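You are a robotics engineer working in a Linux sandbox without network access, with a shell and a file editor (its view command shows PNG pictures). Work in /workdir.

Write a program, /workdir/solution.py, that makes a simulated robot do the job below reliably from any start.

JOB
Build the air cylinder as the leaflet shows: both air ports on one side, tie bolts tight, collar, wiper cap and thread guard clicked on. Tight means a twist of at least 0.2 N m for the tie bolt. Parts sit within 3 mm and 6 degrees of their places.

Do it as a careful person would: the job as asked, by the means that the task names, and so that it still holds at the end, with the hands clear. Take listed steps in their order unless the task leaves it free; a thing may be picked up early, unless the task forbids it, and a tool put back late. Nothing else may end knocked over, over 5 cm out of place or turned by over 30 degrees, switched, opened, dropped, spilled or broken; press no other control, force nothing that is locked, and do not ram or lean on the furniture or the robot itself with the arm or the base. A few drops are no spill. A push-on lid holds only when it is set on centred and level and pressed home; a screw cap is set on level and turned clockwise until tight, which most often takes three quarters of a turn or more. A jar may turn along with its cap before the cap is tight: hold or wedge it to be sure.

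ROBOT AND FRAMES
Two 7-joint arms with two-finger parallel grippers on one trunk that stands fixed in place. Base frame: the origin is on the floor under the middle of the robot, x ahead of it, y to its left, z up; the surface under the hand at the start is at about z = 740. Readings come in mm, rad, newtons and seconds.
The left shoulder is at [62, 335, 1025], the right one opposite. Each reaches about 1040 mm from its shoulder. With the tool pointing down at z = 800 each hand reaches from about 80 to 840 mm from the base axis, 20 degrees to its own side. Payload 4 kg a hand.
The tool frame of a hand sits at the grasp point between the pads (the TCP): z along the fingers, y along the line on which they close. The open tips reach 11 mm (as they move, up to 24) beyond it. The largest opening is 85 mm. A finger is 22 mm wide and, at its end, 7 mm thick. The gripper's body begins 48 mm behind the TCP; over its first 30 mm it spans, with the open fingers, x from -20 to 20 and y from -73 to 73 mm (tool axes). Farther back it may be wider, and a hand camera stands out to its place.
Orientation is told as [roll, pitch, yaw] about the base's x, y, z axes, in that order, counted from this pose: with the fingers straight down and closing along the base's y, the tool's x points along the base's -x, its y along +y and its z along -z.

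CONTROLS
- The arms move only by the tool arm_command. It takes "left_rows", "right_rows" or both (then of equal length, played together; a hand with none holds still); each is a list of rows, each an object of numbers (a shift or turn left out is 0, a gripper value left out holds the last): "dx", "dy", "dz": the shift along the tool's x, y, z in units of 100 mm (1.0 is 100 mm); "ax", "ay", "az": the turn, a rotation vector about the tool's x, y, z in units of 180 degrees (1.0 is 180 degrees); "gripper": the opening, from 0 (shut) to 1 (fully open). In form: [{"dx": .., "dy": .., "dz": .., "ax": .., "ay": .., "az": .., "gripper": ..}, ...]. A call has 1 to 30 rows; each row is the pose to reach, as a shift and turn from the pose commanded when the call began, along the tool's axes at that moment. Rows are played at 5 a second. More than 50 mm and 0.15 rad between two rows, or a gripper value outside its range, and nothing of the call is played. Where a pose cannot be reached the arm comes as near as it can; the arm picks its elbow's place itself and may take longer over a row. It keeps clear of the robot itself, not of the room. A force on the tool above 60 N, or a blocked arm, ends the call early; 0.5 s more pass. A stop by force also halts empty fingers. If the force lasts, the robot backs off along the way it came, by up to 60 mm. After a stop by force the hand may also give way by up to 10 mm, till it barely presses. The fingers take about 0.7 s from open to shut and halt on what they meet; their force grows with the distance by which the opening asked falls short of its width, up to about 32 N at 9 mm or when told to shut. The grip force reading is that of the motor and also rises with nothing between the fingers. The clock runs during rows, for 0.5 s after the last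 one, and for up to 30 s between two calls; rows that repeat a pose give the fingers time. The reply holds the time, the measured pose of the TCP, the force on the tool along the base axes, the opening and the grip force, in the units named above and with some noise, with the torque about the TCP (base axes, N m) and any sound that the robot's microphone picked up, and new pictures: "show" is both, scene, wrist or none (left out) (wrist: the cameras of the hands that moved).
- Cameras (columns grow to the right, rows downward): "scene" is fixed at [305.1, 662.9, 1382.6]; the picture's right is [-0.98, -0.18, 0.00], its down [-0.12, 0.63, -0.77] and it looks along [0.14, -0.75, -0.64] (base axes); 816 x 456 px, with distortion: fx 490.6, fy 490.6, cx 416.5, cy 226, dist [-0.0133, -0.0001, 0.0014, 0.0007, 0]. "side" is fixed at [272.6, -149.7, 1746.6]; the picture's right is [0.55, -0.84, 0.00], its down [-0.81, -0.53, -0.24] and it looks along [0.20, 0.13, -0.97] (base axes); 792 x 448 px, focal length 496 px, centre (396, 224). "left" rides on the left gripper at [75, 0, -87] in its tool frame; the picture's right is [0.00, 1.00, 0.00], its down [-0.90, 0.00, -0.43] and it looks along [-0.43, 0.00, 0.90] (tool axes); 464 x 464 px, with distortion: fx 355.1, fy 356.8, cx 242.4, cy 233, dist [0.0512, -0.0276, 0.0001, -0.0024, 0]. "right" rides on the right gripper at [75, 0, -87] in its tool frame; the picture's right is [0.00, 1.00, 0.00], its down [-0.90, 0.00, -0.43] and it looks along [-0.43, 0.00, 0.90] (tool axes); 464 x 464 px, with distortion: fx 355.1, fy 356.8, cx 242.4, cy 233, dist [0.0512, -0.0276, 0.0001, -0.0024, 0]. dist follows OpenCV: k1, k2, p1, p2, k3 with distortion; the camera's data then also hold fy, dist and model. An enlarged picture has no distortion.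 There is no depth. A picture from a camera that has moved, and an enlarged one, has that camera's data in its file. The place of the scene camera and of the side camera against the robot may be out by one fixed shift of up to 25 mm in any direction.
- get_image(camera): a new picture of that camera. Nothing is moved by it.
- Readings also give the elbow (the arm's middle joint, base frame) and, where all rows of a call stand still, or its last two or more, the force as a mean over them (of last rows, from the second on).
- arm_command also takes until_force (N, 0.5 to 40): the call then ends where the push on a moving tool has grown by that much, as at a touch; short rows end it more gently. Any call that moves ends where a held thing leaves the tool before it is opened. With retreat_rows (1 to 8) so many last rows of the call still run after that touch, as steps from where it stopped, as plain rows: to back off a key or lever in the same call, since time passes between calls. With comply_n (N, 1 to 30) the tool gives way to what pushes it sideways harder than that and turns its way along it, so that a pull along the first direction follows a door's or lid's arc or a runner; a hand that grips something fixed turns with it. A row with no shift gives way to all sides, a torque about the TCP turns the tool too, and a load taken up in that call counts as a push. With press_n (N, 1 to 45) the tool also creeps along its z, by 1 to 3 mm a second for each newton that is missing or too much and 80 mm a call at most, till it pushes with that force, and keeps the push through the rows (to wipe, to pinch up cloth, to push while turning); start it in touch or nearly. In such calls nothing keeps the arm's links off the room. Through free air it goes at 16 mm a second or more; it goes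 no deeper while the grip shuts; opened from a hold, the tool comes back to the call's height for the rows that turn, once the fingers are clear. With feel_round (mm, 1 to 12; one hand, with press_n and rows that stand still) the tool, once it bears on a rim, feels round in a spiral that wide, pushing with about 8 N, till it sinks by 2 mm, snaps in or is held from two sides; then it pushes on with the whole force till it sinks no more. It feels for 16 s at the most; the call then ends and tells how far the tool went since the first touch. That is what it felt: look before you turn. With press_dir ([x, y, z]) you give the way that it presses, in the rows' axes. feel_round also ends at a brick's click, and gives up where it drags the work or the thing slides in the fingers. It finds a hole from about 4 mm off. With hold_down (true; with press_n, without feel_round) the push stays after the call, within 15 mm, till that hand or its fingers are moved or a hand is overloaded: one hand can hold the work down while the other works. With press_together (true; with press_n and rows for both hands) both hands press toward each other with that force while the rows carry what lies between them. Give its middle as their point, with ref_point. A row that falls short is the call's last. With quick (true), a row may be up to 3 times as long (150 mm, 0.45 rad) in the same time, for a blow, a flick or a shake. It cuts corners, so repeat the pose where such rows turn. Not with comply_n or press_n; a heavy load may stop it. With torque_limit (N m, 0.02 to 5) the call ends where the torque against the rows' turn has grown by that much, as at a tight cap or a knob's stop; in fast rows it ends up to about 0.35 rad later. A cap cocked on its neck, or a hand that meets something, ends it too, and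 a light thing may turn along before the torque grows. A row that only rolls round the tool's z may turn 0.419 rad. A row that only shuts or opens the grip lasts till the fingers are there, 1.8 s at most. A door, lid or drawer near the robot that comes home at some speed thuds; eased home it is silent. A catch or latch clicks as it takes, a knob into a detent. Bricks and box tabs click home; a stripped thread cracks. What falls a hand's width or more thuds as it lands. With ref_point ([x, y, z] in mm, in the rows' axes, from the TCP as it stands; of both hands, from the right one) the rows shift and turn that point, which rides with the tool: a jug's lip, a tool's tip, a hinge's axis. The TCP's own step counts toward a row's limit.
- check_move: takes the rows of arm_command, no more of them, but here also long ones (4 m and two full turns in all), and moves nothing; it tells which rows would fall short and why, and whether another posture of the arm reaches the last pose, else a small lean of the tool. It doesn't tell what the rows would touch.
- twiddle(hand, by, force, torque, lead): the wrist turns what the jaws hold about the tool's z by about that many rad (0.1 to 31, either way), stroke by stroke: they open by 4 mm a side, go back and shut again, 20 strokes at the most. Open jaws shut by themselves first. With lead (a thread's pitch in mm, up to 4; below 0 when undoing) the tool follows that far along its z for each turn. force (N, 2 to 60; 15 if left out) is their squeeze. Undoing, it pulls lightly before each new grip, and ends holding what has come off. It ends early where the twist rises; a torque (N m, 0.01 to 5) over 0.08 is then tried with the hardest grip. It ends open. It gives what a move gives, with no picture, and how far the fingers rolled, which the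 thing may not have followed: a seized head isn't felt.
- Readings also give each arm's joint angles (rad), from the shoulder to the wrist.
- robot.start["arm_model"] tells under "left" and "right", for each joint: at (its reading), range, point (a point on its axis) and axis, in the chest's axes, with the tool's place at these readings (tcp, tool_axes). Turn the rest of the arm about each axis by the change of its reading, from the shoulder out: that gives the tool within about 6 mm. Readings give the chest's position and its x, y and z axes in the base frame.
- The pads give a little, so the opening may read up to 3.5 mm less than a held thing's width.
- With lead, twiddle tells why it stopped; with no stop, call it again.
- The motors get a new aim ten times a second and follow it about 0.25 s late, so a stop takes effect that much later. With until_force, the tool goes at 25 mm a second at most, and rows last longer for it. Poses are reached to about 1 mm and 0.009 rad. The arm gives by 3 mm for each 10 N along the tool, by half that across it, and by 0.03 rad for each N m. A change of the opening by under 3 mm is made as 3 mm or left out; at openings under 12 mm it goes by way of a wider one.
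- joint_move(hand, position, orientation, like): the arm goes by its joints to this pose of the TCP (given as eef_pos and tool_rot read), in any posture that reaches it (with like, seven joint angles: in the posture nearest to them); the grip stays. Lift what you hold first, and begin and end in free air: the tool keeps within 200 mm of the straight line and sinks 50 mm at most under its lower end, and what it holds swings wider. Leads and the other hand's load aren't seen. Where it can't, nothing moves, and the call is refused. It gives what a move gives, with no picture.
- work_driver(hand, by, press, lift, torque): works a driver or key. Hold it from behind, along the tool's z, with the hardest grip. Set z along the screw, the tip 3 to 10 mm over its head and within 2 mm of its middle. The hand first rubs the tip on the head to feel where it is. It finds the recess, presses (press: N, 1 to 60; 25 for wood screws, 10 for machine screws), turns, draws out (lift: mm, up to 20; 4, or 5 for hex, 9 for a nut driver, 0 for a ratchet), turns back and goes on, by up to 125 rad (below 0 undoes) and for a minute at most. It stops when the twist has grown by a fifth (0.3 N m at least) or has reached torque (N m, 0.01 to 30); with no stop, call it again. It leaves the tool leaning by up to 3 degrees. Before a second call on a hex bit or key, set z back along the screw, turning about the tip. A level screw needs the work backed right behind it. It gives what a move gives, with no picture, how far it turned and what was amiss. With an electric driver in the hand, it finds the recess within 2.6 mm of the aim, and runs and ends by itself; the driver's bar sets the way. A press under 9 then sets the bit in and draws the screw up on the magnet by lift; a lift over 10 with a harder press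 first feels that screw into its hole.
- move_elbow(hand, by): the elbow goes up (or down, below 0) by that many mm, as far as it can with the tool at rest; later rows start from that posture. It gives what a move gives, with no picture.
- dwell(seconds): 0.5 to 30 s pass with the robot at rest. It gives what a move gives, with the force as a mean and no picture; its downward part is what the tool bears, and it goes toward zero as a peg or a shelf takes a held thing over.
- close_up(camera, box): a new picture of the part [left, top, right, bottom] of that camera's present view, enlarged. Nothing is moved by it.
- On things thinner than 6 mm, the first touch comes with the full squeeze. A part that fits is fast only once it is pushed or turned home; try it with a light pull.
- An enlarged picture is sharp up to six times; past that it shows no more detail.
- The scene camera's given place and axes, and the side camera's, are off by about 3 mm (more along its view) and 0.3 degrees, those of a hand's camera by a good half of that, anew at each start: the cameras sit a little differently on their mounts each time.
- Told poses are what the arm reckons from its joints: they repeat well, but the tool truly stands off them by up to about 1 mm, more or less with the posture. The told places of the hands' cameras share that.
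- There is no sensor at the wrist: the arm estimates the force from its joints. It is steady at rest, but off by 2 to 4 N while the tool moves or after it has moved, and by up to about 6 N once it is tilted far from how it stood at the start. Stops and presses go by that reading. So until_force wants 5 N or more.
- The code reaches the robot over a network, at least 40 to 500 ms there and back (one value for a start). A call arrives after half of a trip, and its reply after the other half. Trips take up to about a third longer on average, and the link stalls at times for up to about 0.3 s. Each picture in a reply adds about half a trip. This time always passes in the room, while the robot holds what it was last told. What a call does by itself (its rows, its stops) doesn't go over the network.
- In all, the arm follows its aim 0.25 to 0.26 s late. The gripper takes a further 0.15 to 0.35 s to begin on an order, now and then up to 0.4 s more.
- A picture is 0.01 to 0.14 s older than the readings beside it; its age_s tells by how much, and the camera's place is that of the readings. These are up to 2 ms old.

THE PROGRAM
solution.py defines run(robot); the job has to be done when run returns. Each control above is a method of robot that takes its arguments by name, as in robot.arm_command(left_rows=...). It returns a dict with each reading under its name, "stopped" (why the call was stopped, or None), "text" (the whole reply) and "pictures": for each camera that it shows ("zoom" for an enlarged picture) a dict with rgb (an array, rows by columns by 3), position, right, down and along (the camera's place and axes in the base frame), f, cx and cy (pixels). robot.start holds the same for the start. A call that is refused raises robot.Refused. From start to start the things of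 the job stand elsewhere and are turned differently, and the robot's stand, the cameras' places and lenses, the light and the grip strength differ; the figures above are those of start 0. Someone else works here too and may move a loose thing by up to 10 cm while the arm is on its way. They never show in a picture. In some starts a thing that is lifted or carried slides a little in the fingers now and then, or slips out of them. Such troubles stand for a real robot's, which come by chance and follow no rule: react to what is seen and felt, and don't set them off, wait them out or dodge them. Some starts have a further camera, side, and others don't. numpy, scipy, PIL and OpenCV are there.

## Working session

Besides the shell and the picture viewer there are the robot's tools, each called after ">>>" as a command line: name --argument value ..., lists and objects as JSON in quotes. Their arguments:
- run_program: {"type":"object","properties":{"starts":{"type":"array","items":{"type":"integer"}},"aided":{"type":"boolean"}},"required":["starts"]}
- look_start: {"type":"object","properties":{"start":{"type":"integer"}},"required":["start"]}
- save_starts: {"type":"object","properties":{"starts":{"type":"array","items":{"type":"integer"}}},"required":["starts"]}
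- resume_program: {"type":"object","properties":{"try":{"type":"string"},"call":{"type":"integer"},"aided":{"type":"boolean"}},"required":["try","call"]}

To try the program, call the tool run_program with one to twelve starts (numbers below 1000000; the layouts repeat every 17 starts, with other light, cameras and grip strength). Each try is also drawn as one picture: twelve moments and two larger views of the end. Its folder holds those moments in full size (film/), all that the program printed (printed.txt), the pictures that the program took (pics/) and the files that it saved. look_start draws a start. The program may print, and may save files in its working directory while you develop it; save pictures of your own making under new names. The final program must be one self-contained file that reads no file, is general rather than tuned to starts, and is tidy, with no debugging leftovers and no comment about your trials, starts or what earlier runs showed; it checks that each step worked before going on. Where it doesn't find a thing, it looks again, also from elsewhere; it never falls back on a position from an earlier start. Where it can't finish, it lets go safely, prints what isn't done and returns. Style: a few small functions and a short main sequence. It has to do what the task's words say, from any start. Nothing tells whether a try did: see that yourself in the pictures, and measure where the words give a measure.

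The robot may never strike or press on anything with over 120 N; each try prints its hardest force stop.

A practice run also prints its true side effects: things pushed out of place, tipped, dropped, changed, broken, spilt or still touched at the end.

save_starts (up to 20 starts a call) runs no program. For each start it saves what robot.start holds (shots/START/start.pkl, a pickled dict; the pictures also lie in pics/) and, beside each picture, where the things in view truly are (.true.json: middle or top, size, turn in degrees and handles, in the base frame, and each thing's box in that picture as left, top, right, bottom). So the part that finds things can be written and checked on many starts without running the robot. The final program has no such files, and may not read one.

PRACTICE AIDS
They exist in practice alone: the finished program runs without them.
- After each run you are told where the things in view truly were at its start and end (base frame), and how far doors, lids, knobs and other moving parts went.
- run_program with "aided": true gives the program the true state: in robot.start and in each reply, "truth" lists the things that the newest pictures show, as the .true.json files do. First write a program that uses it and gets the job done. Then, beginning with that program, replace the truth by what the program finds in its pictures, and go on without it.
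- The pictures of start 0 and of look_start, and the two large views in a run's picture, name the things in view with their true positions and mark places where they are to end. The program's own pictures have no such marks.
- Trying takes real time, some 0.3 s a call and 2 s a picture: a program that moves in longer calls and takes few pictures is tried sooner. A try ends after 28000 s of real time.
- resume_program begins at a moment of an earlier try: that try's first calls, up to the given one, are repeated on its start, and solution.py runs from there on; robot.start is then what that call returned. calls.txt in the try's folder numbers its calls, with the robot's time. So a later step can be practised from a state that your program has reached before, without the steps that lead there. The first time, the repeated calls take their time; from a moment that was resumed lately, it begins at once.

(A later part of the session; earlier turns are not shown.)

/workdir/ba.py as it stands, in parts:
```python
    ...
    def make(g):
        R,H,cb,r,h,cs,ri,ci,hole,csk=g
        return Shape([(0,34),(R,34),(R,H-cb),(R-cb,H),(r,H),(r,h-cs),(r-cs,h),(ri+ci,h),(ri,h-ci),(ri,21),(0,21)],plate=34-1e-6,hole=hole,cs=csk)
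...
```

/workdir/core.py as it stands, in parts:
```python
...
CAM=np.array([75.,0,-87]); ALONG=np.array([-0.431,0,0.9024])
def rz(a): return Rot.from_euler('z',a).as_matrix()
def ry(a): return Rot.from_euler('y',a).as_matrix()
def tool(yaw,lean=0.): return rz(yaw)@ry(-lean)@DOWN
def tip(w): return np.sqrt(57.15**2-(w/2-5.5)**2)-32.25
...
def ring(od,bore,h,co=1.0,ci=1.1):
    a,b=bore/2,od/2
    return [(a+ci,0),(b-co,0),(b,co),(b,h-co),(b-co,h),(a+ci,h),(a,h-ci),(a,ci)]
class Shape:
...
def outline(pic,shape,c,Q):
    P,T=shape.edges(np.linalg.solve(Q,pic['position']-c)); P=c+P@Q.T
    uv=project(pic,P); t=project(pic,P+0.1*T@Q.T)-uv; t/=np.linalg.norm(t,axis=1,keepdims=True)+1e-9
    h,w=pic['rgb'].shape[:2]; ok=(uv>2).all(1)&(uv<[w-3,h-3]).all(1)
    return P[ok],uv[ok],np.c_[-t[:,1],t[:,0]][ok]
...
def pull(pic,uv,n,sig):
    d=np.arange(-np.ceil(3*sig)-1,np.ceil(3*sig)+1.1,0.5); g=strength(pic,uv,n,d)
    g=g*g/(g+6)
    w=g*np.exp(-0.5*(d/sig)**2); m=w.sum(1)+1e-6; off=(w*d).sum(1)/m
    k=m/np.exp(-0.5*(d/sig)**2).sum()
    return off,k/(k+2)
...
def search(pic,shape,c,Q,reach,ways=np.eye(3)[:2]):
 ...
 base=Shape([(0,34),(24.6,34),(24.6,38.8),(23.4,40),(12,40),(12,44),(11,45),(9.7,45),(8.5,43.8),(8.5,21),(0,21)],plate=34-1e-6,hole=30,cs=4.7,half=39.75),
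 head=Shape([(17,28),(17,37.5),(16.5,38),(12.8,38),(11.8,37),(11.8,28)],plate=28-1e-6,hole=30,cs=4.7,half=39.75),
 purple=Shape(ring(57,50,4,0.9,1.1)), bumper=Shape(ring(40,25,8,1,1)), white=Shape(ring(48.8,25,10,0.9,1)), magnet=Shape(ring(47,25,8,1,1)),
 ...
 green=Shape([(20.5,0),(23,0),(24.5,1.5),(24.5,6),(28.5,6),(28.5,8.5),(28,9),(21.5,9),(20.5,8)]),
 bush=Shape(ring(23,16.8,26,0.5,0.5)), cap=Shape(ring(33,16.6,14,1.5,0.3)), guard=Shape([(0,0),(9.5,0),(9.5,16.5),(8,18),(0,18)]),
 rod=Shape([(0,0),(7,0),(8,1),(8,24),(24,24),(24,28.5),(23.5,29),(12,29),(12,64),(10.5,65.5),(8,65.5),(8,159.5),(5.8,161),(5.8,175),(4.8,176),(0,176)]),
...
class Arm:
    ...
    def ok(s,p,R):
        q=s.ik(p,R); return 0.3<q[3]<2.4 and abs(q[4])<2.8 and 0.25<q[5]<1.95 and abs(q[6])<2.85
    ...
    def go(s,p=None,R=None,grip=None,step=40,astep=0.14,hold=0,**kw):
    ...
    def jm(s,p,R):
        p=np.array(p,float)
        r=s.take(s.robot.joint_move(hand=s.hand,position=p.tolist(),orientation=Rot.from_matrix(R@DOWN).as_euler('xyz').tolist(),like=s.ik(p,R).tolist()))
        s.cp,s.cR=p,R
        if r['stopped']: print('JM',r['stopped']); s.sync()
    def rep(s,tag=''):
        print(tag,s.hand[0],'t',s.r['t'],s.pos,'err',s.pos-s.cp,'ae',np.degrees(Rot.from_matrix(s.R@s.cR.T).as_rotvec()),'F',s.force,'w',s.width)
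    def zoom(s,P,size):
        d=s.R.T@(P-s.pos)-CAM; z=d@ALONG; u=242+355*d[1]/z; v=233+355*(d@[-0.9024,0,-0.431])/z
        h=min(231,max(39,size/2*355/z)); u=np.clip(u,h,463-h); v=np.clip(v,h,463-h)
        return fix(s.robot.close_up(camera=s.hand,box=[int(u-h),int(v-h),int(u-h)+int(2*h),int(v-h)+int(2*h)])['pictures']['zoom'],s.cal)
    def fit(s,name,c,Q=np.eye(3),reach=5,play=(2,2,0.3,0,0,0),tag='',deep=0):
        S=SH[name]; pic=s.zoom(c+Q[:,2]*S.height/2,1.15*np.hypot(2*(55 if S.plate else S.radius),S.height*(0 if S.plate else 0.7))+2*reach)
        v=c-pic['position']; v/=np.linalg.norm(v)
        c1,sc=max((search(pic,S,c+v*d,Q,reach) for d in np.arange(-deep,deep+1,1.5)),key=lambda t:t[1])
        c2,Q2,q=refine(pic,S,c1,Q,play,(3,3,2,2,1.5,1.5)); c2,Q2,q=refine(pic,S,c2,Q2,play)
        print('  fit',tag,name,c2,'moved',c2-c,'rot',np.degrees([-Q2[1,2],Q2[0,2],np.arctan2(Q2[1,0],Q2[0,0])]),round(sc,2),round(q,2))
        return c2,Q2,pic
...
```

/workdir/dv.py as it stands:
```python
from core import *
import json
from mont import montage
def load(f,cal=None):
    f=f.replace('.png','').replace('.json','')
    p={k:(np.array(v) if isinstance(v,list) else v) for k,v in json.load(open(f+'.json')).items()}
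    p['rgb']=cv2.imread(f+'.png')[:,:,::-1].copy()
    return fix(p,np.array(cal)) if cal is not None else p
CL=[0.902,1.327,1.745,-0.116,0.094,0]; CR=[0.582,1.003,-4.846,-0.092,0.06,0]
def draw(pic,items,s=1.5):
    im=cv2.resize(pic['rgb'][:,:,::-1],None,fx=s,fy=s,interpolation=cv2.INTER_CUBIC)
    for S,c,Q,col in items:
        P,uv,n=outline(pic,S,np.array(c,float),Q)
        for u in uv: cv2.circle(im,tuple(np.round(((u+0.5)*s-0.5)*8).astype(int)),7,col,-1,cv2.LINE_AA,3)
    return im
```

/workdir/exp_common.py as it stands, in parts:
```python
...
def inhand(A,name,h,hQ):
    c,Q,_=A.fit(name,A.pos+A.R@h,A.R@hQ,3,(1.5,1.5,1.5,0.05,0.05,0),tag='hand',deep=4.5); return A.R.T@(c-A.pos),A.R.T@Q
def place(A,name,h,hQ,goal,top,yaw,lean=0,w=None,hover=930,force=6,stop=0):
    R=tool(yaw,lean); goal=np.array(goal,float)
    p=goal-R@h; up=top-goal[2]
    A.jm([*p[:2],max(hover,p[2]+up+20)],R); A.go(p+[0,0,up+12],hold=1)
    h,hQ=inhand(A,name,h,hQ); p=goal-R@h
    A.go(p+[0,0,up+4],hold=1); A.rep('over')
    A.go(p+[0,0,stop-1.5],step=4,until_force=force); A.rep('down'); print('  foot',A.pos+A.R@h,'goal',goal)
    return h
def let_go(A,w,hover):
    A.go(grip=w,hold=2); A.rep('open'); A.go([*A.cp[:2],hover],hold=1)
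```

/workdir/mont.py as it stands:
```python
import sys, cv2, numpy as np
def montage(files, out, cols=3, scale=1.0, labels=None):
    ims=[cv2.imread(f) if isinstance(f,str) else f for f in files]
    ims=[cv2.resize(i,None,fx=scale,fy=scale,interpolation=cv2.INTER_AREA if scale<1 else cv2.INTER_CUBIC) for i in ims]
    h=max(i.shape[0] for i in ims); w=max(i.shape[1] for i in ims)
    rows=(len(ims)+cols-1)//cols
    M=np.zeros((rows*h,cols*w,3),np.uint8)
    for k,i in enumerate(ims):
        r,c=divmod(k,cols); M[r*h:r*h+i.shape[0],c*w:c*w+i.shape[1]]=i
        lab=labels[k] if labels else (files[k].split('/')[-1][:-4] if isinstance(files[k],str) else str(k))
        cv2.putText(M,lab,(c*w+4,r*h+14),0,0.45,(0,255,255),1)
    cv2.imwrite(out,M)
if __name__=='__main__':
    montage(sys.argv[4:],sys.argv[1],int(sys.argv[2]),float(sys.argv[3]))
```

>>> resume_program --try "015_start0" --call 182

```text
start 0: the program ran to its end; ended at 414 s after 52 calls; force stops 0; side effects: none; picture: runs/017_start0/film.png
truly, at the start (base frame, mm): cylinder base middle [439.0, 129.0, 762.0], turned -89.0 degrees; barrel seal middle [565.0, -40.0, 755.0], turned -90.0 degrees; bumper ring middle [342.0, 76.0, 744.0], turned -72.0 degrees; piston rod middle [309.0, -172.0, 828.0], turned -171.0 degrees; piston seal middle [372.0, -254.0, 744.0], turned -135.0 degrees; guide ring middle [477.0, -140.0, 745.0], turned -15.0 degrees; magnet ring middle [317.0, 264.0, 744.0], turned 68.0 degrees; piston seal middle [393.0, -172.0, 744.0], turned 82.0 degrees; piston disc middle [365.0, -69.0, 744.0], turned -164.0 degrees; cylinder barrel middle [508.0, 306.0, 788.0], turned 102.0 degrees; stepped seal middle [560.0, 150.0, 745.0], turned 162.0 degrees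; cylinder head middle [414.0, -362.0, 759.0], turned 96.0 degrees; guide bush middle [652.0, -257.0, 753.0], turned 63.0 degrees; tie bolt middle [566.0, -111.0, 826.0], turned -90.0 degrees; tie bolt middle [566.0, -167.0, 826.0], turned -90.0 degrees; tie bolt middle [566.0, -223.0, 826.0], turned -90.0 degrees
truly, at the end (base frame, mm): cylinder base middle [439.0, 129.0, 762.0], turned -89.0 degrees; barrel seal middle [447.0, 129.0, 776.0], turned -90.0 degrees; bumper ring middle [355.0, 7.0, 744.0], turned -67.0 degrees; piston rod middle [448.0, 129.0, 849.0], turned -157.0 degrees; piston disc middle [447.0, 129.0, 831.0], turned -171.0 degrees; cylinder barrel middle [447.0, 129.0, 826.0], turned 102.0 degrees; stepped seal middle [447.0, 129.0, 873.0], turned 158.0 degrees; cylinder head middle [414.0, -362.0, 759.0], turned 96.0 degrees; guide bush middle [652.0, -257.0, 753.0], turned 63.0 degrees; tie bolt middle [566.0, -111.0, 826.0], turned -90.0 degrees; tie bolt middle [566.0, -167.0, 826.0], turned -90.0 degrees; tie bolt middle [566.0, -223.0, 826.0], turned -90.0 degrees; tie bolt middle [566.0, -279.0, 826.0], turned -90.0 degrees; lock collar middle [448.0, 129.0, 841.0], turned -30.0 degrees; wiper cap middle [294.0, -240.0, 746.0], turned 99.0 degrees; thread guard middle [287.0, -80.0, 749.0], turned -16.0 degrees
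26.4 31.8
  fit hand green [448.48 129.17 951.62] moved [ 1.08 -0.04 -0.69] rot [ 0.46 -2.03 80.29] 0.29 0.37
over l t 313.3 [447.5 128.6 971.2] err [ 0.28 -0.29  0.02] ae [0.02 0.11 0.06] F [ 0.1  1.5 -1. ] w 26.4
down l t 317.5 [447.7 129.1 900.8] err [ 0.48  0.21 -0.38] ae [0.04 0.23 0.06] F [ 1.6  0.1 -0.5] w 56.0
  foot [448.03 129.18 873.62] goal [447.65 128.95 868.  ]
open l t 319.2 [447.6 129.1 901. ] err [ 0.38  0.21 -0.18] ae [0.04 0.23 0.06] F [ 1.4 -0.1 -0.2] w 69.9
  fit  green [446.87 128.87 868.97] moved [-0.78 -0.08  0.97] rot [-0.25 -0.17  0.  ] 0.28 0.62
head 1.2 [ 397.26 -385.49  890.55]
head 2.6 [ 426.68 -375.44  890.55]
head 4.4 [ 413.42 -340.04  890.55]
head 5.6 [ 387.29 -347.77  890.55]
skip cap 1.2
cap 2.6 [ 312.68 -251.44  868.55]
cap 4.4 [ 299.42 -216.04  868.55]
skip cap 5.6
guard 1.2 [ 277.26 -101.49  870.55]
guard 2.6 [306.68 -91.44 870.55]
guard 4.4 [293.42 -56.04 870.55]
guard 5.6 [267.29 -63.77 870.55]
bush 1.57 [ 651.96 -306.99  929.7 ]
bush 3.1 [ 701.95 -259.08  929.7 ]
```

```bash
cd /workdir && python mont.py m1.png 5 0.6 runs/017_start0/pics/*zoom.png; cat runs/017_start0/calls.txt | tail -3
```

```text
232 413.1 s joint_move
233 414.1 s arm_command
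234 414.1 s close_up
```

View /workdir/m1.png

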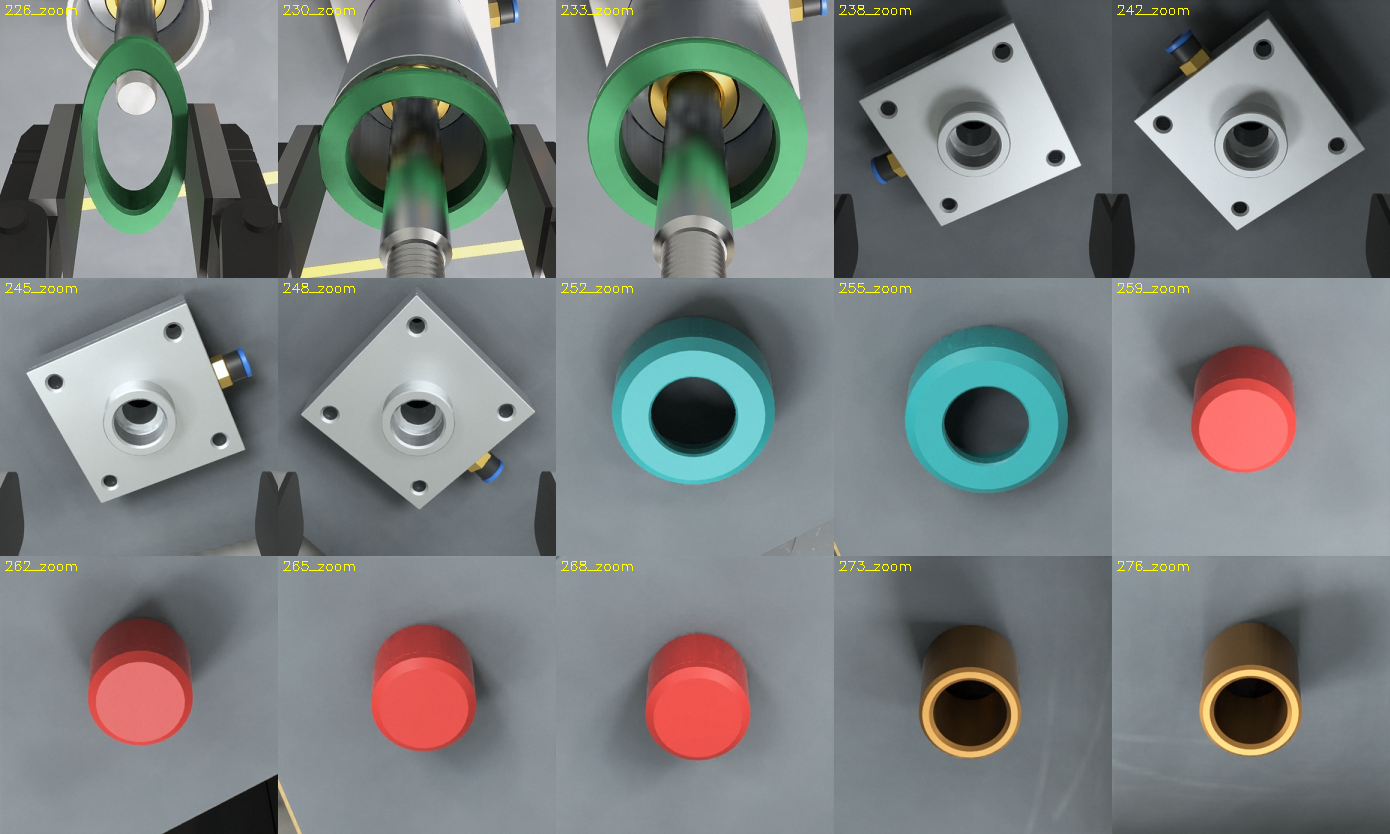

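```bash
cd /workdir
cat >> dv.py <<'E'
def geofit(pics,make,x0,prior,its=(3,3,2,2,1.5,1.5,1,1,1,1,1,1),share=True):
    """make(x)->(Shape,c,Q); point correspondence by finite differences of the profile"""
    x=np.array(x0,float); prior=np.array(prior,float)
    for sig in its:
        H=np.diag(prior**-2); g=-(x-x0)/prior**2; qs=[]
        for p in pics:
            S,c,Q=make(x); P,uv,n=outline(p,S,c,Q); off,w=pull(p,uv,n,sig); J=[]
            from scipy.spatial import cKDTree
            for k in range(len(x)):
                y=x.copy(); e=0.05*min(1,prior[k]); y[k]+=e; S2,c2,Q2=make(y); P2,uv2,_=outline(p,S2,c2,Q2)
                d,i=cKDTree(P2).query(P); J.append(np.where(d<0.8,((uv2[i]-uv)*n).sum(1)/e,0))
            J=np.array(J).T; H+=(J.T*w/4)@J; g+=(J.T*w/4)@off; qs.append((w*(abs(off)<0.35)).mean())
        x+=1.3*np.linalg.solve(H,g)
    return x,np.array(qs)
E
cat > t1.py <<'E'
from dv import *
L=lambda ns:[load(f'runs/017_start0/pics/{n}_zoom',CR) for n in ns]
o=[]
ps=L((238,242,245,248))
def mk(x): return Shape([(x[3],x[4]),(x[3],x[5]-x[6]),(x[3]-x[6],x[5]),(x[7]+x[8],x[5]),(x[7],x[5]-x[8]),(x[7],x[12]),(8.5,x[12]),(8.5,0),(x[3],0)],plate=x[4]-1e-6,hole=x[9],cs=x[10],half=x[11]),np.array([x[0],x[1],740]),rz(x[2])
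x,q=geofit(ps,mk,[406.1,-362.9,.108,17,26,36,.5,11.8,1,30,4.7,39.75,12],[1,1,.05,1,2,2,.5,1,.5,.5,.5,.5,5]); print('head',x,q); o+=[draw(p,[(*mk(x),(0,255,0))],1.4) for p in ps[::2]]
ps=L((252,255))
def mk(x): return Shape([(x[2]-1,0),(x[2],1),(x[2],x[3]-x[4]),(x[2]-x[4],x[3]),(x[5]+x[6],x[3]),(x[5],x[3]-x[6]),(x[5],x[3]-x[7]),(x[2]-3,x[3]-x[7]),(x[2]-3,0)]),np.array([x[0],x[1],740]),np.eye(3)
x,q=geofit(ps,mk,[293.8,-239.6,16.3,13,2,8.5,.4,3],[1,1,1,2,1,1,.3,2]); print('cap',x,q); o+=[draw(ps[0],[(*mk(x),(0,255,0))],1.4)]
ps=L((259,262,265,268))
def mk(x): return Shape([(0,0),(x[2]-.5,0),(x[2],.5),(x[2],x[3]-x[4]),(x[2]-x[4],x[3]),(0,x[3])]),np.array([x[0],x[1],740]),np.eye(3)
x,q=geofit(ps,mk,[286.8,-80,10,18,1.5],[1,1,1,2,1]); print('guard',x,q); o+=[draw(ps[0],[(*mk(x),(0,255,0))],1.4)]
ps=L((273,276))
def mk(x): return Shape(ring(*x[2:])),np.array([x[0],x[1],740]),np.eye(3)
x,q=geofit(ps,mk,[652,-257,23,16.8,26,.8,.8],[1,1,1,1,2,.5,.5]); print('bush',x,q); o+=[draw(ps[0],[(*mk(x),(0,255,0))],1.4)]
montage(o,'m1.png',3,0.75)
E
python t1.py
```

```text
head [ 406.31 -363.17    0.11   16.57   25.5    37.59    0.14   12.07    0.76   29.98    4.87   39.79   12.  ] [0.66 0.68 0.57 0.55]
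cap [ 294.3  -239.61   16.02   12.61    2.03    8.39    0.14    0.52] [0.38 0.31]
guard [287.46 -79.77   9.48  17.24   1.5 ] [0.18 0.25 0.55 0.39]
bush [ 652.78 -257.22   21.63   18.37   25.4     0.09    0.02] [0.58 0.58]
```

View /workdir/m1.png

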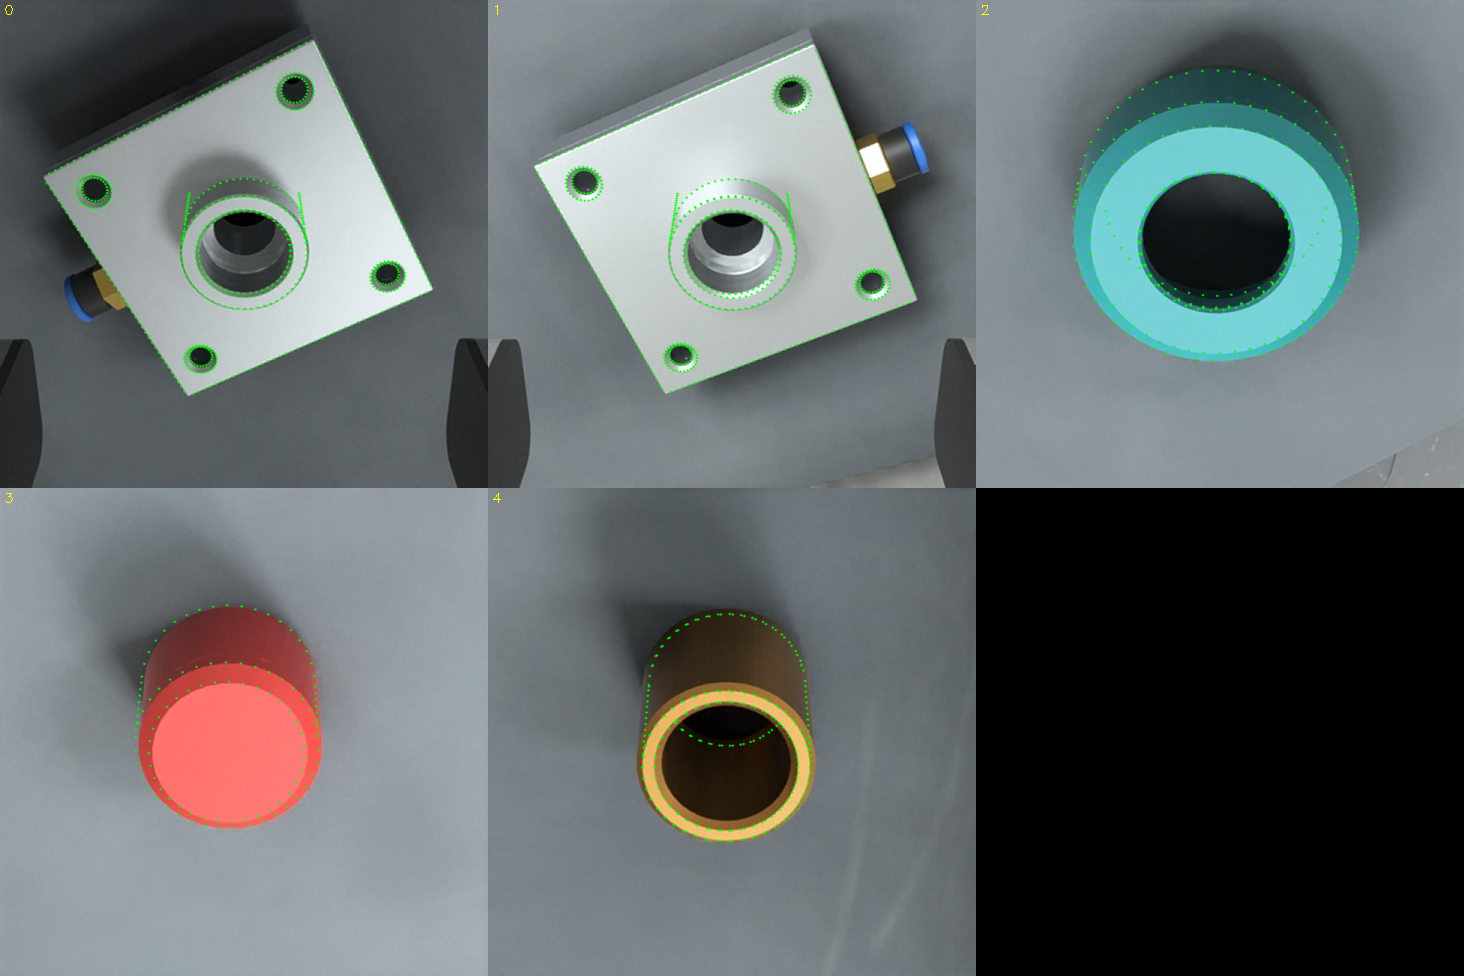

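```bash
cd /workdir && python - <<'E'
s=open('core.py').read()
import re
a=s.index(" head=Shape("); b=s.index("\n",a)
s=s[:a]+" head=Shape([(16.9,26),(16.9,37.7),(16.6,38),(12.8,38),(12,37.2),(12,18),(8.5,18),(8.5,0),(16.9,0)],plate=26-1e-6,hole=30,cs=4.8,half=39.8),"+s[b:]
s=s.replace("bush=Shape(ring(23,16.8,26,0.5,0.5)), cap=Shape(ring(33,16.6,14,1.5,0.3)), guard=Shape([(0,0),(9.5,0),(9.5,16.5),(8,18),(0,18)]),","bush=Shape(ring(23.2,16.8,26,0.8,0.8)), cap=Shape([(15.5,0),(16.2,0.7),(16.2,11),(14.2,13),(8.4,13),(8.4,10),(13,10),(13,0)]), guard=Shape([(0,0),(9.5,0),(9.5,16.5),(8,18),(0,18)]),")
open('core.py','w').write(s)
E
cat > exp4.py <<'E'
def say(r): print('\n'.join(l[:260] for l in r['text'].split('\n') if not l.startswith(('left_','right_','chest','left joints','right joints','stops so'))))
def run(robot):
    L,Rr=Arm(robot,'left'),Arm(robot,'right')
    L.cal=np.array([0.902,1.327,1.745,-0.116,0.094,0]); Rr.cal=np.array([0.582,1.003,-4.846,-0.092,0.06,0]); B=np.array([447.65,128.95,740.])
    A=Rr; A.go(A.cp+[0,0,80]); c=np.array([406.3,-363,740]); R=tool(1.2); p=c+[0,0,28]-R@[0,0,tip(33)]
    A.jm(p+[0,0,200],R); A.go(p+[0,0,50],grip=52,hold=2); c,Q,_=A.fit('head',c,rz(0.1),reach=5,play=(2,2,.3,0,0,0.1))
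    p=c+[0,0,28]-R@[0,0,tip(33)]; A.go(p+[0,0,15],step=15); A.go(p,step=5,until_force=6)
    A.go(grip=0,hold=1); h=A.R.T@(c-A.pos); hQ=A.R.T@Q
    A.go(p+[0,0,20],step=8); A.go([*p[:2],1050],hold=2); h,hQ=inhand(A,'head',h,hQ)
    Q=A.R@hQ; yaw=1.2+np.pi+0.01-np.arctan2(Q[1,0],Q[0,0])
    h=place(A,'head',h,hQ,B+[0,0,137],940,yaw,hover=1050); let_go(A,52,1000); H,HQ,_=A.fit('head',B+[0,0,137],rz(np.pi),play=(2,2,2,.03,.03,0.05),deep=3)
    A.go(A.cp+[0,0,50])
    c=np.array([566,-111,745.]); R=tool(1.57); p=c+[0,0,148]-R@[0,0,tip(24)]
    A.jm(p+[0,0,130],R); A.go(p+[0,0,50],grip=42,hold=2); c,Q,_=A.fit('bolt',c,reach=5,play=(1,1,1,.03,.03,0))
    p=c+Q@[0,0,148]-R@[0,0,tip(24)]; A.go(p+[0,0,15],step=15); A.go(p,step=5,until_force=6)
    A.go(grip=0,hold=1); A.rep('grip'); h=A.R.T@(c-A.pos); hQ=A.R.T@Q
    A.go(p+[0,0,50],step=10); A.go([*p[:2],1140],hold=2); h,hQ=inhand(A,'bolt',h,hQ)
    hole=H+HQ@[30,30,26]; R=tool(2.4); A.jm([*hole[:2],1140],R); A.go(hole+[0,0,8]-R@h,hold=2); h,hQ=inhand(A,'bolt',h,hQ); print(h,hQ[:,2])
    A.go(hole+[0,0,4]-R@h,hold=1); A.go(hole+[0,0,-15]-R@h,step=4,until_force=6); A.rep('in')
    p=hole-R@[0,0,h[2]]; A.go(p+[0,0,-115],step=5,until_force=8); A.rep('mid'); A.go(p+[0,0,-150],step=4,until_force=6); A.rep('down'); print('tip',A.pos+A.R@h)
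    A.zoom(hole,100); robot.close_up(camera='scene',box=[335,170,475,345])
E
cat core.py exp_common.py exp4.py > solution.py
```

```text
(no output)
```

>>> resume_program --try "017_start0" --call 234

```text
start 0: the program ran to its end; ended at 474 s after 37 calls; force stops 0; side effects: cyl bolt0 is still touched; picture: runs/018_start0/film.png
truly, at the start (base frame, mm): cylinder base middle [439.0, 129.0, 762.0], turned -89.0 degrees; barrel seal middle [565.0, -40.0, 755.0], turned -90.0 degrees; bumper ring middle [342.0, 76.0, 744.0], turned -72.0 degrees; piston rod middle [309.0, -172.0, 828.0], turned -171.0 degrees; piston seal middle [372.0, -254.0, 744.0], turned -135.0 degrees; guide ring middle [477.0, -140.0, 745.0], turned -15.0 degrees; magnet ring middle [317.0, 264.0, 744.0], turned 68.0 degrees; piston seal middle [393.0, -172.0, 744.0], turned 82.0 degrees; piston disc middle [365.0, -69.0, 744.0], turned -164.0 degrees; cylinder barrel middle [508.0, 306.0, 788.0], turned 102.0 degrees; stepped seal middle [560.0, 150.0, 745.0], turned 162.0 degrees; cylinder head middle [414.0, -362.0, 759.0], turned 96.0 degrees; guide bush middle [652.0, -257.0, 753.0], turned 63.0 degrees; tie bolt middle [566.0, -111.0, 826.0], turned -90.0 degrees; tie bolt middle [566.0, -167.0, 826.0], turned -90.0 degrees; tie bolt middle [566.0, -223.0, 826.0], turned -90.0 degrees
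truly, at the end (base frame, mm): cylinder base middle [439.0, 129.0, 762.0], turned -89.0 degrees; barrel seal middle [447.0, 129.0, 776.0], turned -90.0 degrees; bumper ring middle [355.0, 7.0, 744.0], turned -67.0 degrees; piston rod middle [448.0, 129.0, 849.0], turned -157.0 degrees; piston disc middle [447.0, 129.0, 831.0], turned -171.0 degrees; cylinder barrel middle [447.0, 129.0, 826.0], turned 102.0 degrees; stepped seal middle [447.0, 129.0, 873.0], turned 158.0 degrees; cylinder head middle [439.0, 129.0, 890.0], turned -89.0 degrees; guide bush middle [652.0, -257.0, 753.0], turned 63.0 degrees; tie bolt middle [421.0, 93.0, 978.0], turned -43.0 degrees; tie bolt middle [566.0, -167.0, 826.0], turned -90.0 degrees; tie bolt middle [566.0, -223.0, 826.0], turned -90.0 degrees; tie bolt middle [566.0, -279.0, 826.0], turned -90.0 degrees; lock collar middle [448.0, 129.0, 841.0], turned -30.0 degrees; wiper cap middle [294.0, -240.0, 746.0], turned 99.0 degrees; thread guard middle [287.0, -80.0, 749.0], turned -16.0 degrees
  fit  head [ 406.33 -362.91  739.29] moved [ 0.03  0.09 -0.71] rot [-0.   -0.    6.19] 0.39 0.71
  fit hand head [ 406.49 -363.28  998.83] moved [-0.23  0.23  0.04] rot [-0.01 -0.29  6.19] 0.28 0.51
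  fit hand head [448.15 129.42 952.48] moved [0.12 0.1  0.35] rot [   0.15   -0.   -179.62] 0.29 0.49
over r t 440.0 [447.2 128.2 995.8] err [-0.1  -0.43  0.48] ae [ 0.    0.   -0.14] F [ 0.   1.2 -2.8] w 34.0
down r t 444.2 [447.1 128.5 926.2] err [-0.2  -0.13 -0.62] ae [-0.1   0.05 -0.14] F [-2.  -0.1 -3. ] w 34.0
  foot [447.4  128.73 874.88] goal [447.65 128.95 877.  ]
open r t 445.8 [447.  128.6 927.3] err [-0.3  -0.03  0.48] ae [-0.1   0.05 -0.14] F [-1.7  0.4 -1. ] w 52.4
  fit  head [447.66 129.03 871.25] moved [ 0.01  0.08 -5.75] rot [   0.08    0.05 -179.26] 0.23 0.6
  fit  bolt [ 565.58 -108.23  749.6 ] moved [-0.42  2.77  4.6 ] rot [2.22 0.34 0.01] 0.23 0.44
grip r t 461.6 [ 566.4 -113.5  922. ] err [-0.07  0.47 -0.01] ae [ 0.17  0.11 -0.06] F [-0.8  0.7  1.2] w 24.9
  fit hand bolt [ 564.81 -105.47  964.84] moved [-1.01  3.66 -3.05] rot [2.96 0.57 0.01] 0.25 0.3
  fit hand bolt [419.08  98.8  905.69] moved [0.8  0.47 0.6 ] rot [ 1.61  2.17 47.45] 0.3 0.53
[ -8.14   0.62 174.89] [ 0.05 -0.01 -1.  ]
   > stopped in row 3 (right hand): the force on the tool changed by as much as was asked; the commanded pose now lies on the row's line, as far along as the tool got
in r t 471.2 [ 423.8   93.3 1074.3] err [0. 0. 0.] ae [0. 0. 0.] F [-0.1  0.6  1.8] w 24.9
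   > stopped in row 3 (right hand): the force on the tool changed by as much as was asked; the commanded pose now lies on the row's line, as far along as the tool got
mid r t 472.3 [ 423.8   93.2 1074.1] err [0. 0. 0.] ae [0. 0. 0.] F [-2.1  0.1  3.1] w 24.9
   > stopped in row 3 (right hand): the force on the tool changed by as much as was asked; the commanded pose now lies on the row's line, as far along as the tool got
down r t 473.5 [ 424.3   93.4 1073.9] err [0. 0. 0.] ae [0. 0. 0.] F [-2.2  0.   1.6] w 25.3
tip [418.39  98.48 899.  ]
```

```bash
cd /workdir && python mont.py m1.png 4 0.65 runs/018_start0/pics/*zoom.png; cat runs/018_start0/calls.txt | tail -3
```

```text
269 473.5 s arm_command
270 473.6 s close_up
271 473.7 s close_up
```

View /workdir/m1.png

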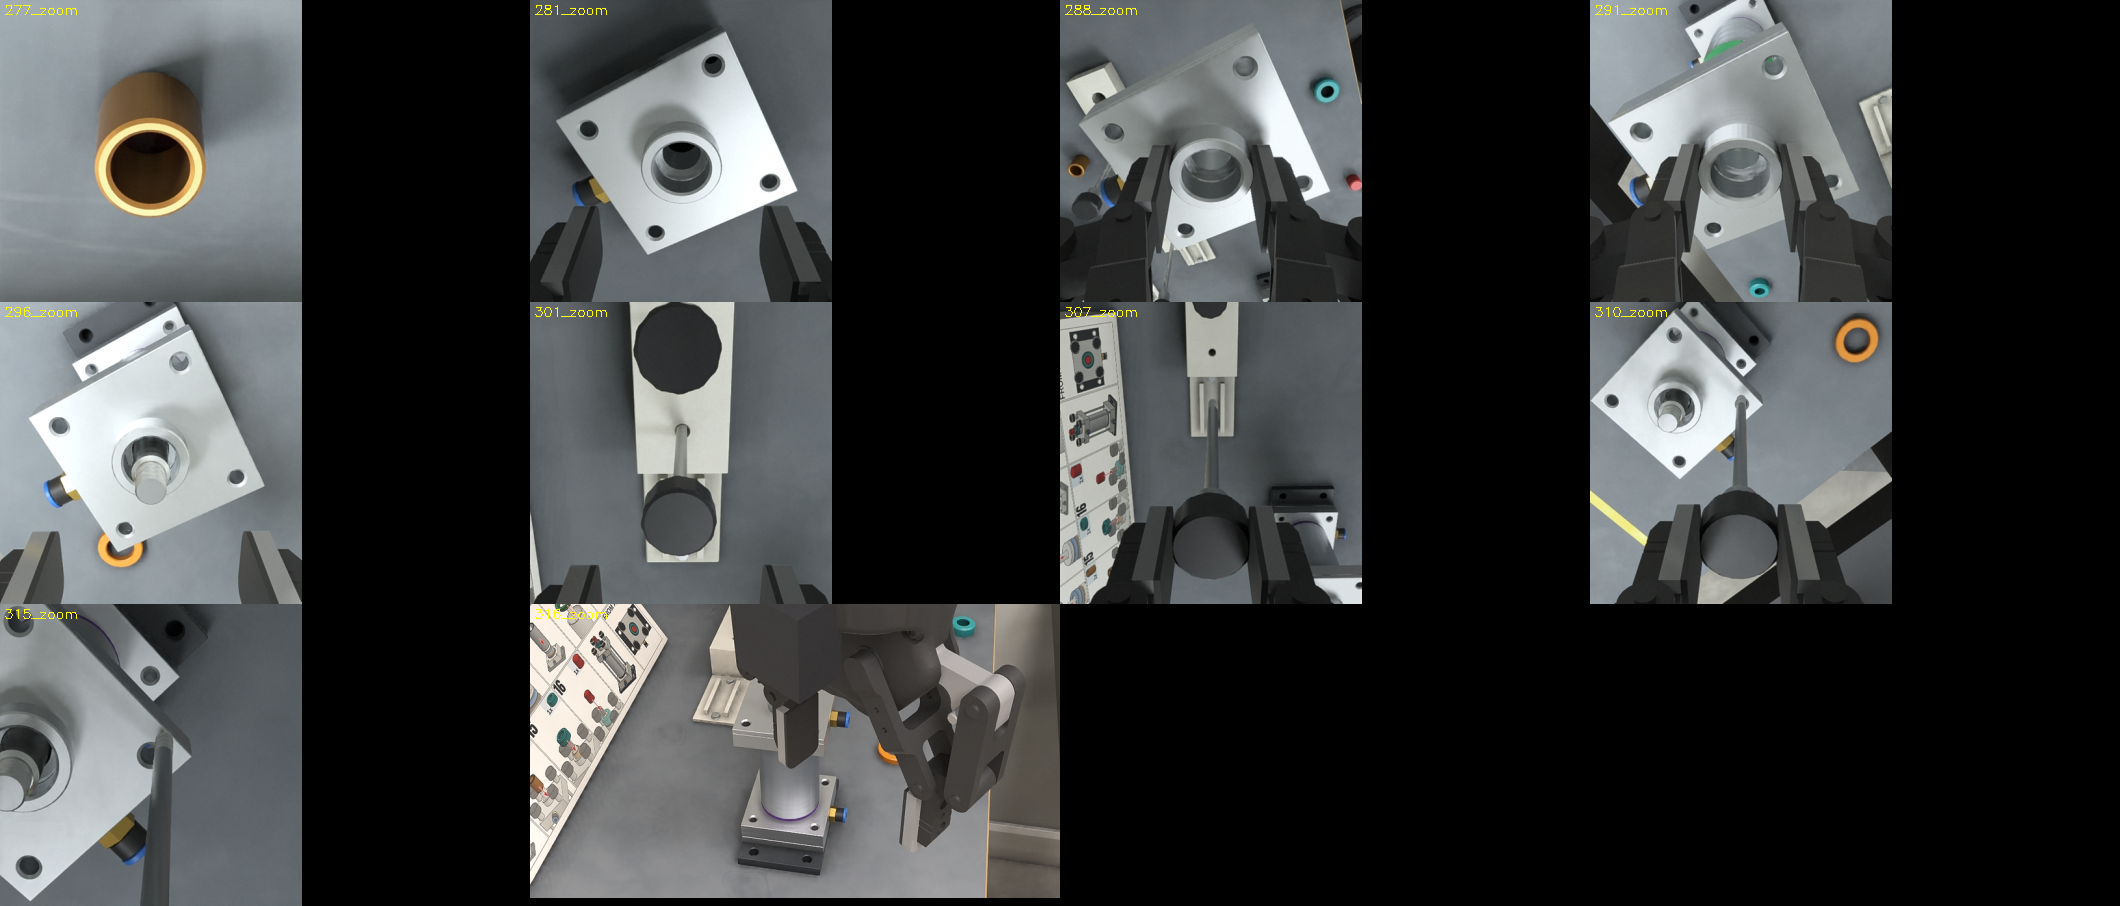

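```bash
cd /workdir
cat > exp4.py <<'E'
def run(robot):
    L,Rr=Arm(robot,'left'),Arm(robot,'right')
    L.cal=np.array([0.902,1.327,1.745,-0.116,0.094,0]); Rr.cal=np.array([0.582,1.003,-4.846,-0.092,0.06,0]); B=np.array([447.65,128.95,740.])
    A=Rr; A.go(A.cp+[0,0,10],hold=1); A.rep()
    A.zoom(A.pos+A.R@[0,0,175],40); A.zoom(A.pos+A.R@[0,0,22],55)
    A.go(A.cp+[-50,-50,0],hold=1); A.rep(); A.zoom(A.pos+A.R@[0,0,175],40)
    A.go(A.cp+[0,-100,30],hold=1); A.rep(); A.zoom(A.pos+A.R@[0,0,175],40)
    c=A.pos+[0,0,-100]; R=rz(-1.3)@ry(-1.1)@DOWN; p=c-R@(CAM+260*ALONG); print(p,L.ok(p,R))
    robot.close_up(camera='scene',box=[335,100,535,300])
E
cat core.py exp_common.py exp4.py > solution.py
```

```text
(no output)
```

>>> resume_program --try "018_start0" --call 271

```text
start 0: the program ran to its end; ended at 478 s after 8 calls; force stops 0; side effects: cyl bolt0 is still touched; picture: runs/019_start0/film.png
truly, at the start (base frame, mm): cylinder base middle [439.0, 129.0, 762.0], turned -89.0 degrees; barrel seal middle [565.0, -40.0, 755.0], turned -90.0 degrees; bumper ring middle [342.0, 76.0, 744.0], turned -72.0 degrees; piston rod middle [309.0, -172.0, 828.0], turned -171.0 degrees; piston seal middle [372.0, -254.0, 744.0], turned -135.0 degrees; guide ring middle [477.0, -140.0, 745.0], turned -15.0 degrees; magnet ring middle [317.0, 264.0, 744.0], turned 68.0 degrees; piston seal middle [393.0, -172.0, 744.0], turned 82.0 degrees; piston disc middle [365.0, -69.0, 744.0], turned -164.0 degrees; cylinder barrel middle [508.0, 306.0, 788.0], turned 102.0 degrees; stepped seal middle [560.0, 150.0, 745.0], turned 162.0 degrees; cylinder head middle [414.0, -362.0, 759.0], turned 96.0 degrees; guide bush middle [652.0, -257.0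, 753.0], turned 63.0 degrees; tie bolt middle [566.0, -111.0, 826.0], turned -90.0 degrees; tie bolt middle [566.0, -167.0, 826.0], turned -90.0 degrees; tie bolt middle [566.0, -223.0, 826.0], turned -90.0 degrees
truly, at the end (base frame, mm): cylinder base middle [439.0, 129.0, 762.0], turned -89.0 degrees; barrel seal middle [447.0, 129.0, 776.0], turned -90.0 degrees; bumper ring middle [355.0, 7.0, 744.0], turned -67.0 degrees; piston rod middle [448.0, 129.0, 849.0], turned -157.0 degrees; piston disc middle [447.0, 129.0, 831.0], turned -171.0 degrees; cylinder barrel middle [447.0, 129.0, 826.0], turned 102.0 degrees; stepped seal middle [447.0, 129.0, 873.0], turned 158.0 degrees; cylinder head middle [440.0, 129.0, 890.0], turned -89.0 degrees; guide bush middle [652.0, -257.0, 753.0], turned 63.0 degrees; tie bolt middle [372.0, -57.0, 1017.0], turned -43.0 degrees; tie bolt middle [566.0, -167.0, 826.0], turned -90.0 degrees; tie bolt middle [566.0, -223.0, 826.0], turned -90.0 degrees; tie bolt middle [566.0, -279.0, 826.0], turned -90.0 degrees; lock collar middle [448.0, 129.0, 841.0], turned -30.0 degrees; wiper cap middle [294.0, -240.0, 746.0], turned 99.0 degrees; thread guard middle [287.0, -80.0, 749.0], turned -16.0 degrees
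 r t 474.8 [ 424.5   93.2 1082.3] err [ 0.4  0.  -1.8] ae [-0.12  0.04 -0.  ] F [-0.8 -0.3 -1.8] w 25.3
 r t 476.2 [ 374.    43.7 1082.9] err [-0.1  0.5 -1.2] ae [-0.12  0.04 -0.  ] F [-0.4  2.2 -2.2] w 25.3
 r t 477.8 [ 375.   -56.7 1113.7] err [ 0.9  0.1 -0.4] ae [-0.12  0.04 -0.11] F [-1.4  1.1 -1.3] w 25.3
[ 335.31   86.27 1047.63] False
```

```bash
cd /workdir && ls runs/019_start0/pics/*zoom.png; python mont.py m1.png 3 0.9 $(ls runs/019_start0/pics/*zoom.png | tail -5 | head -4) runs/018_start0/pics/301_zoom.png runs/018_start0/pics/307_zoom.png
```

```text
runs/019_start0/pics/318_zoom.png
runs/019_start0/pics/320_zoom.png
runs/019_start0/pics/321_zoom.png
runs/019_start0/pics/323_zoom.png
runs/019_start0/pics/325_zoom.png
runs/019_start0/pics/326_zoom.png
```

View /workdir/m1.png

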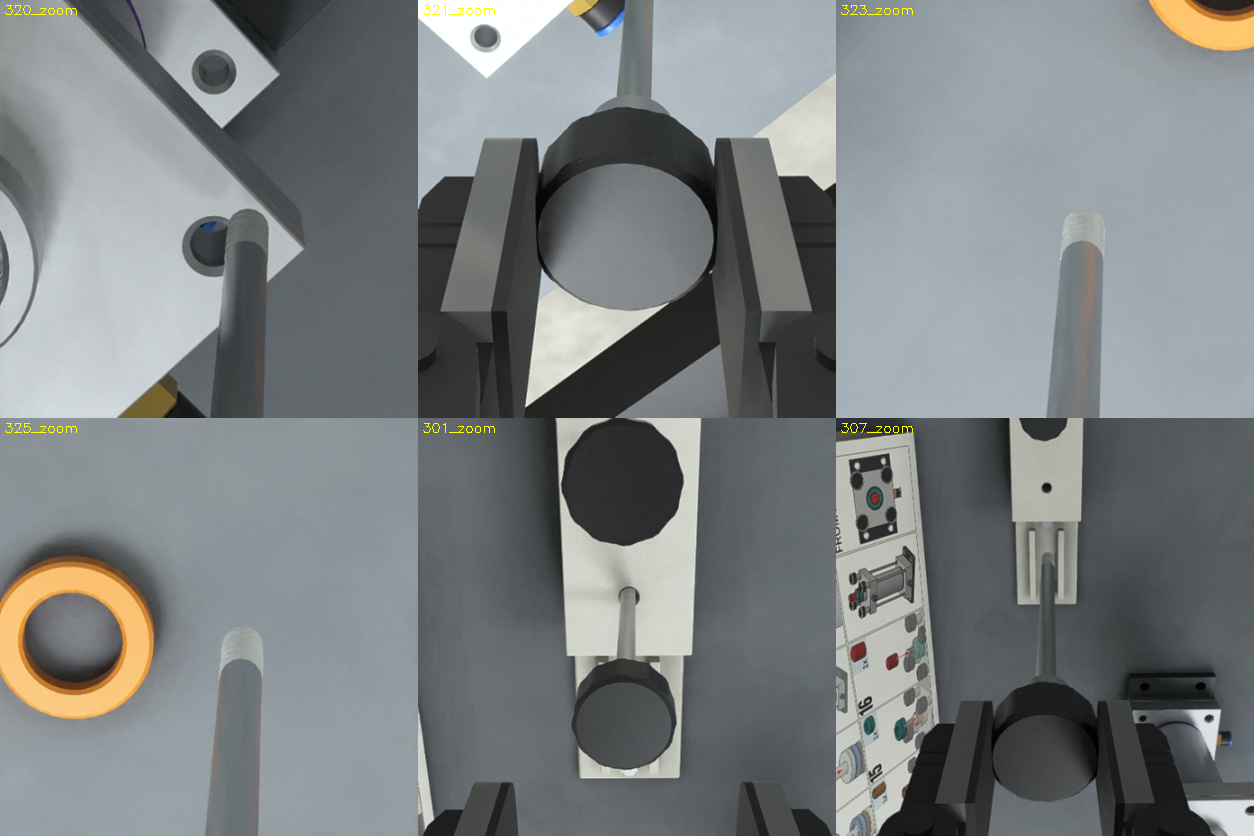

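```bash
cd /workdir && cat > t1.py <<'E'
from dv import *
L=lambda ns:[load(f'runs/019_start0/pics/{n}_zoom',CR) for n in ns]
o=[]
R=tool(2.4)
ps=L((321,))
tcp=np.array([424.5,93.2,1082.3])
def mk(x): return Shape([(0,-20),(3,-20),(3,0),(x[3],0),(x[3],x[4]),(x[5],x[4]),(x[5],x[4]+x[6]),(0,x[4]+x[6])]+np.array([0,20.])),np.array([x[0],x[1],x[2]-20-x[4]-x[6]]),np.eye(3)
x,q=geofit(ps,mk,[424.5,93.2,1066.3,7,12,12.4,14],[1,1,2,.2,3,.1,2],its=(6,6,4,4,3,3,2,2,1.5,1.5,1,1)); print('knob',x,q); o+=[draw(ps[0],[(*mk(x),(0,255,0))],1.4)]
for n,t in ((320,[424.5,93.2,1082.3]),(323,[374.,43.7,1082.9]),(325,[375,-56.7,1113.7])):
    ps=L((n,)); z=t[2]-177
    def mk(x): return Shape([(0,0),(x[2]-.5,0),(x[2],.5),(x[2],x[3]),(x[4],x[3]),(x[4],100),(0,100)]),np.array([x[0],x[1],z]),np.eye(3)
    c,s=search(ps[0],mk([0,0,2.9,14,3])[0],np.array([t[0],t[1],z]),np.eye(3),8); print(c-t,s)
    x,q=geofit(ps,mk,[c[0],c[1],2.9,14,3],[1,1,.3,3,.3]); print('tip',x,q,x[:2]-t[:2]); o+=[draw(ps[0],[(*mk(x),(0,255,0))],1.4)]
montage(o,'m1.png',2,0.8)
E
python t1.py
```

```text
knob [ 422.14   95.02 1064.69    7.02   13.29   12.17   14.35] [0.16]
[  -5.9   -1.1 -177. ] 0.14768830723645776
tip [418.77  91.98   3.03  15.93   2.89] [0.25] [-5.73 -1.22]
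[  -5.3   -0.8 -177. ] 0.13398962180650947
tip [368.82  42.77   2.56  14.65   2.95] [0.13] [-5.18 -0.93]
[  -5.6   -0.8 -177. ] 0.14466040346885317
tip [369.67 -57.88   2.58  14.91   2.95] [0.15] [-5.33 -1.18]
```

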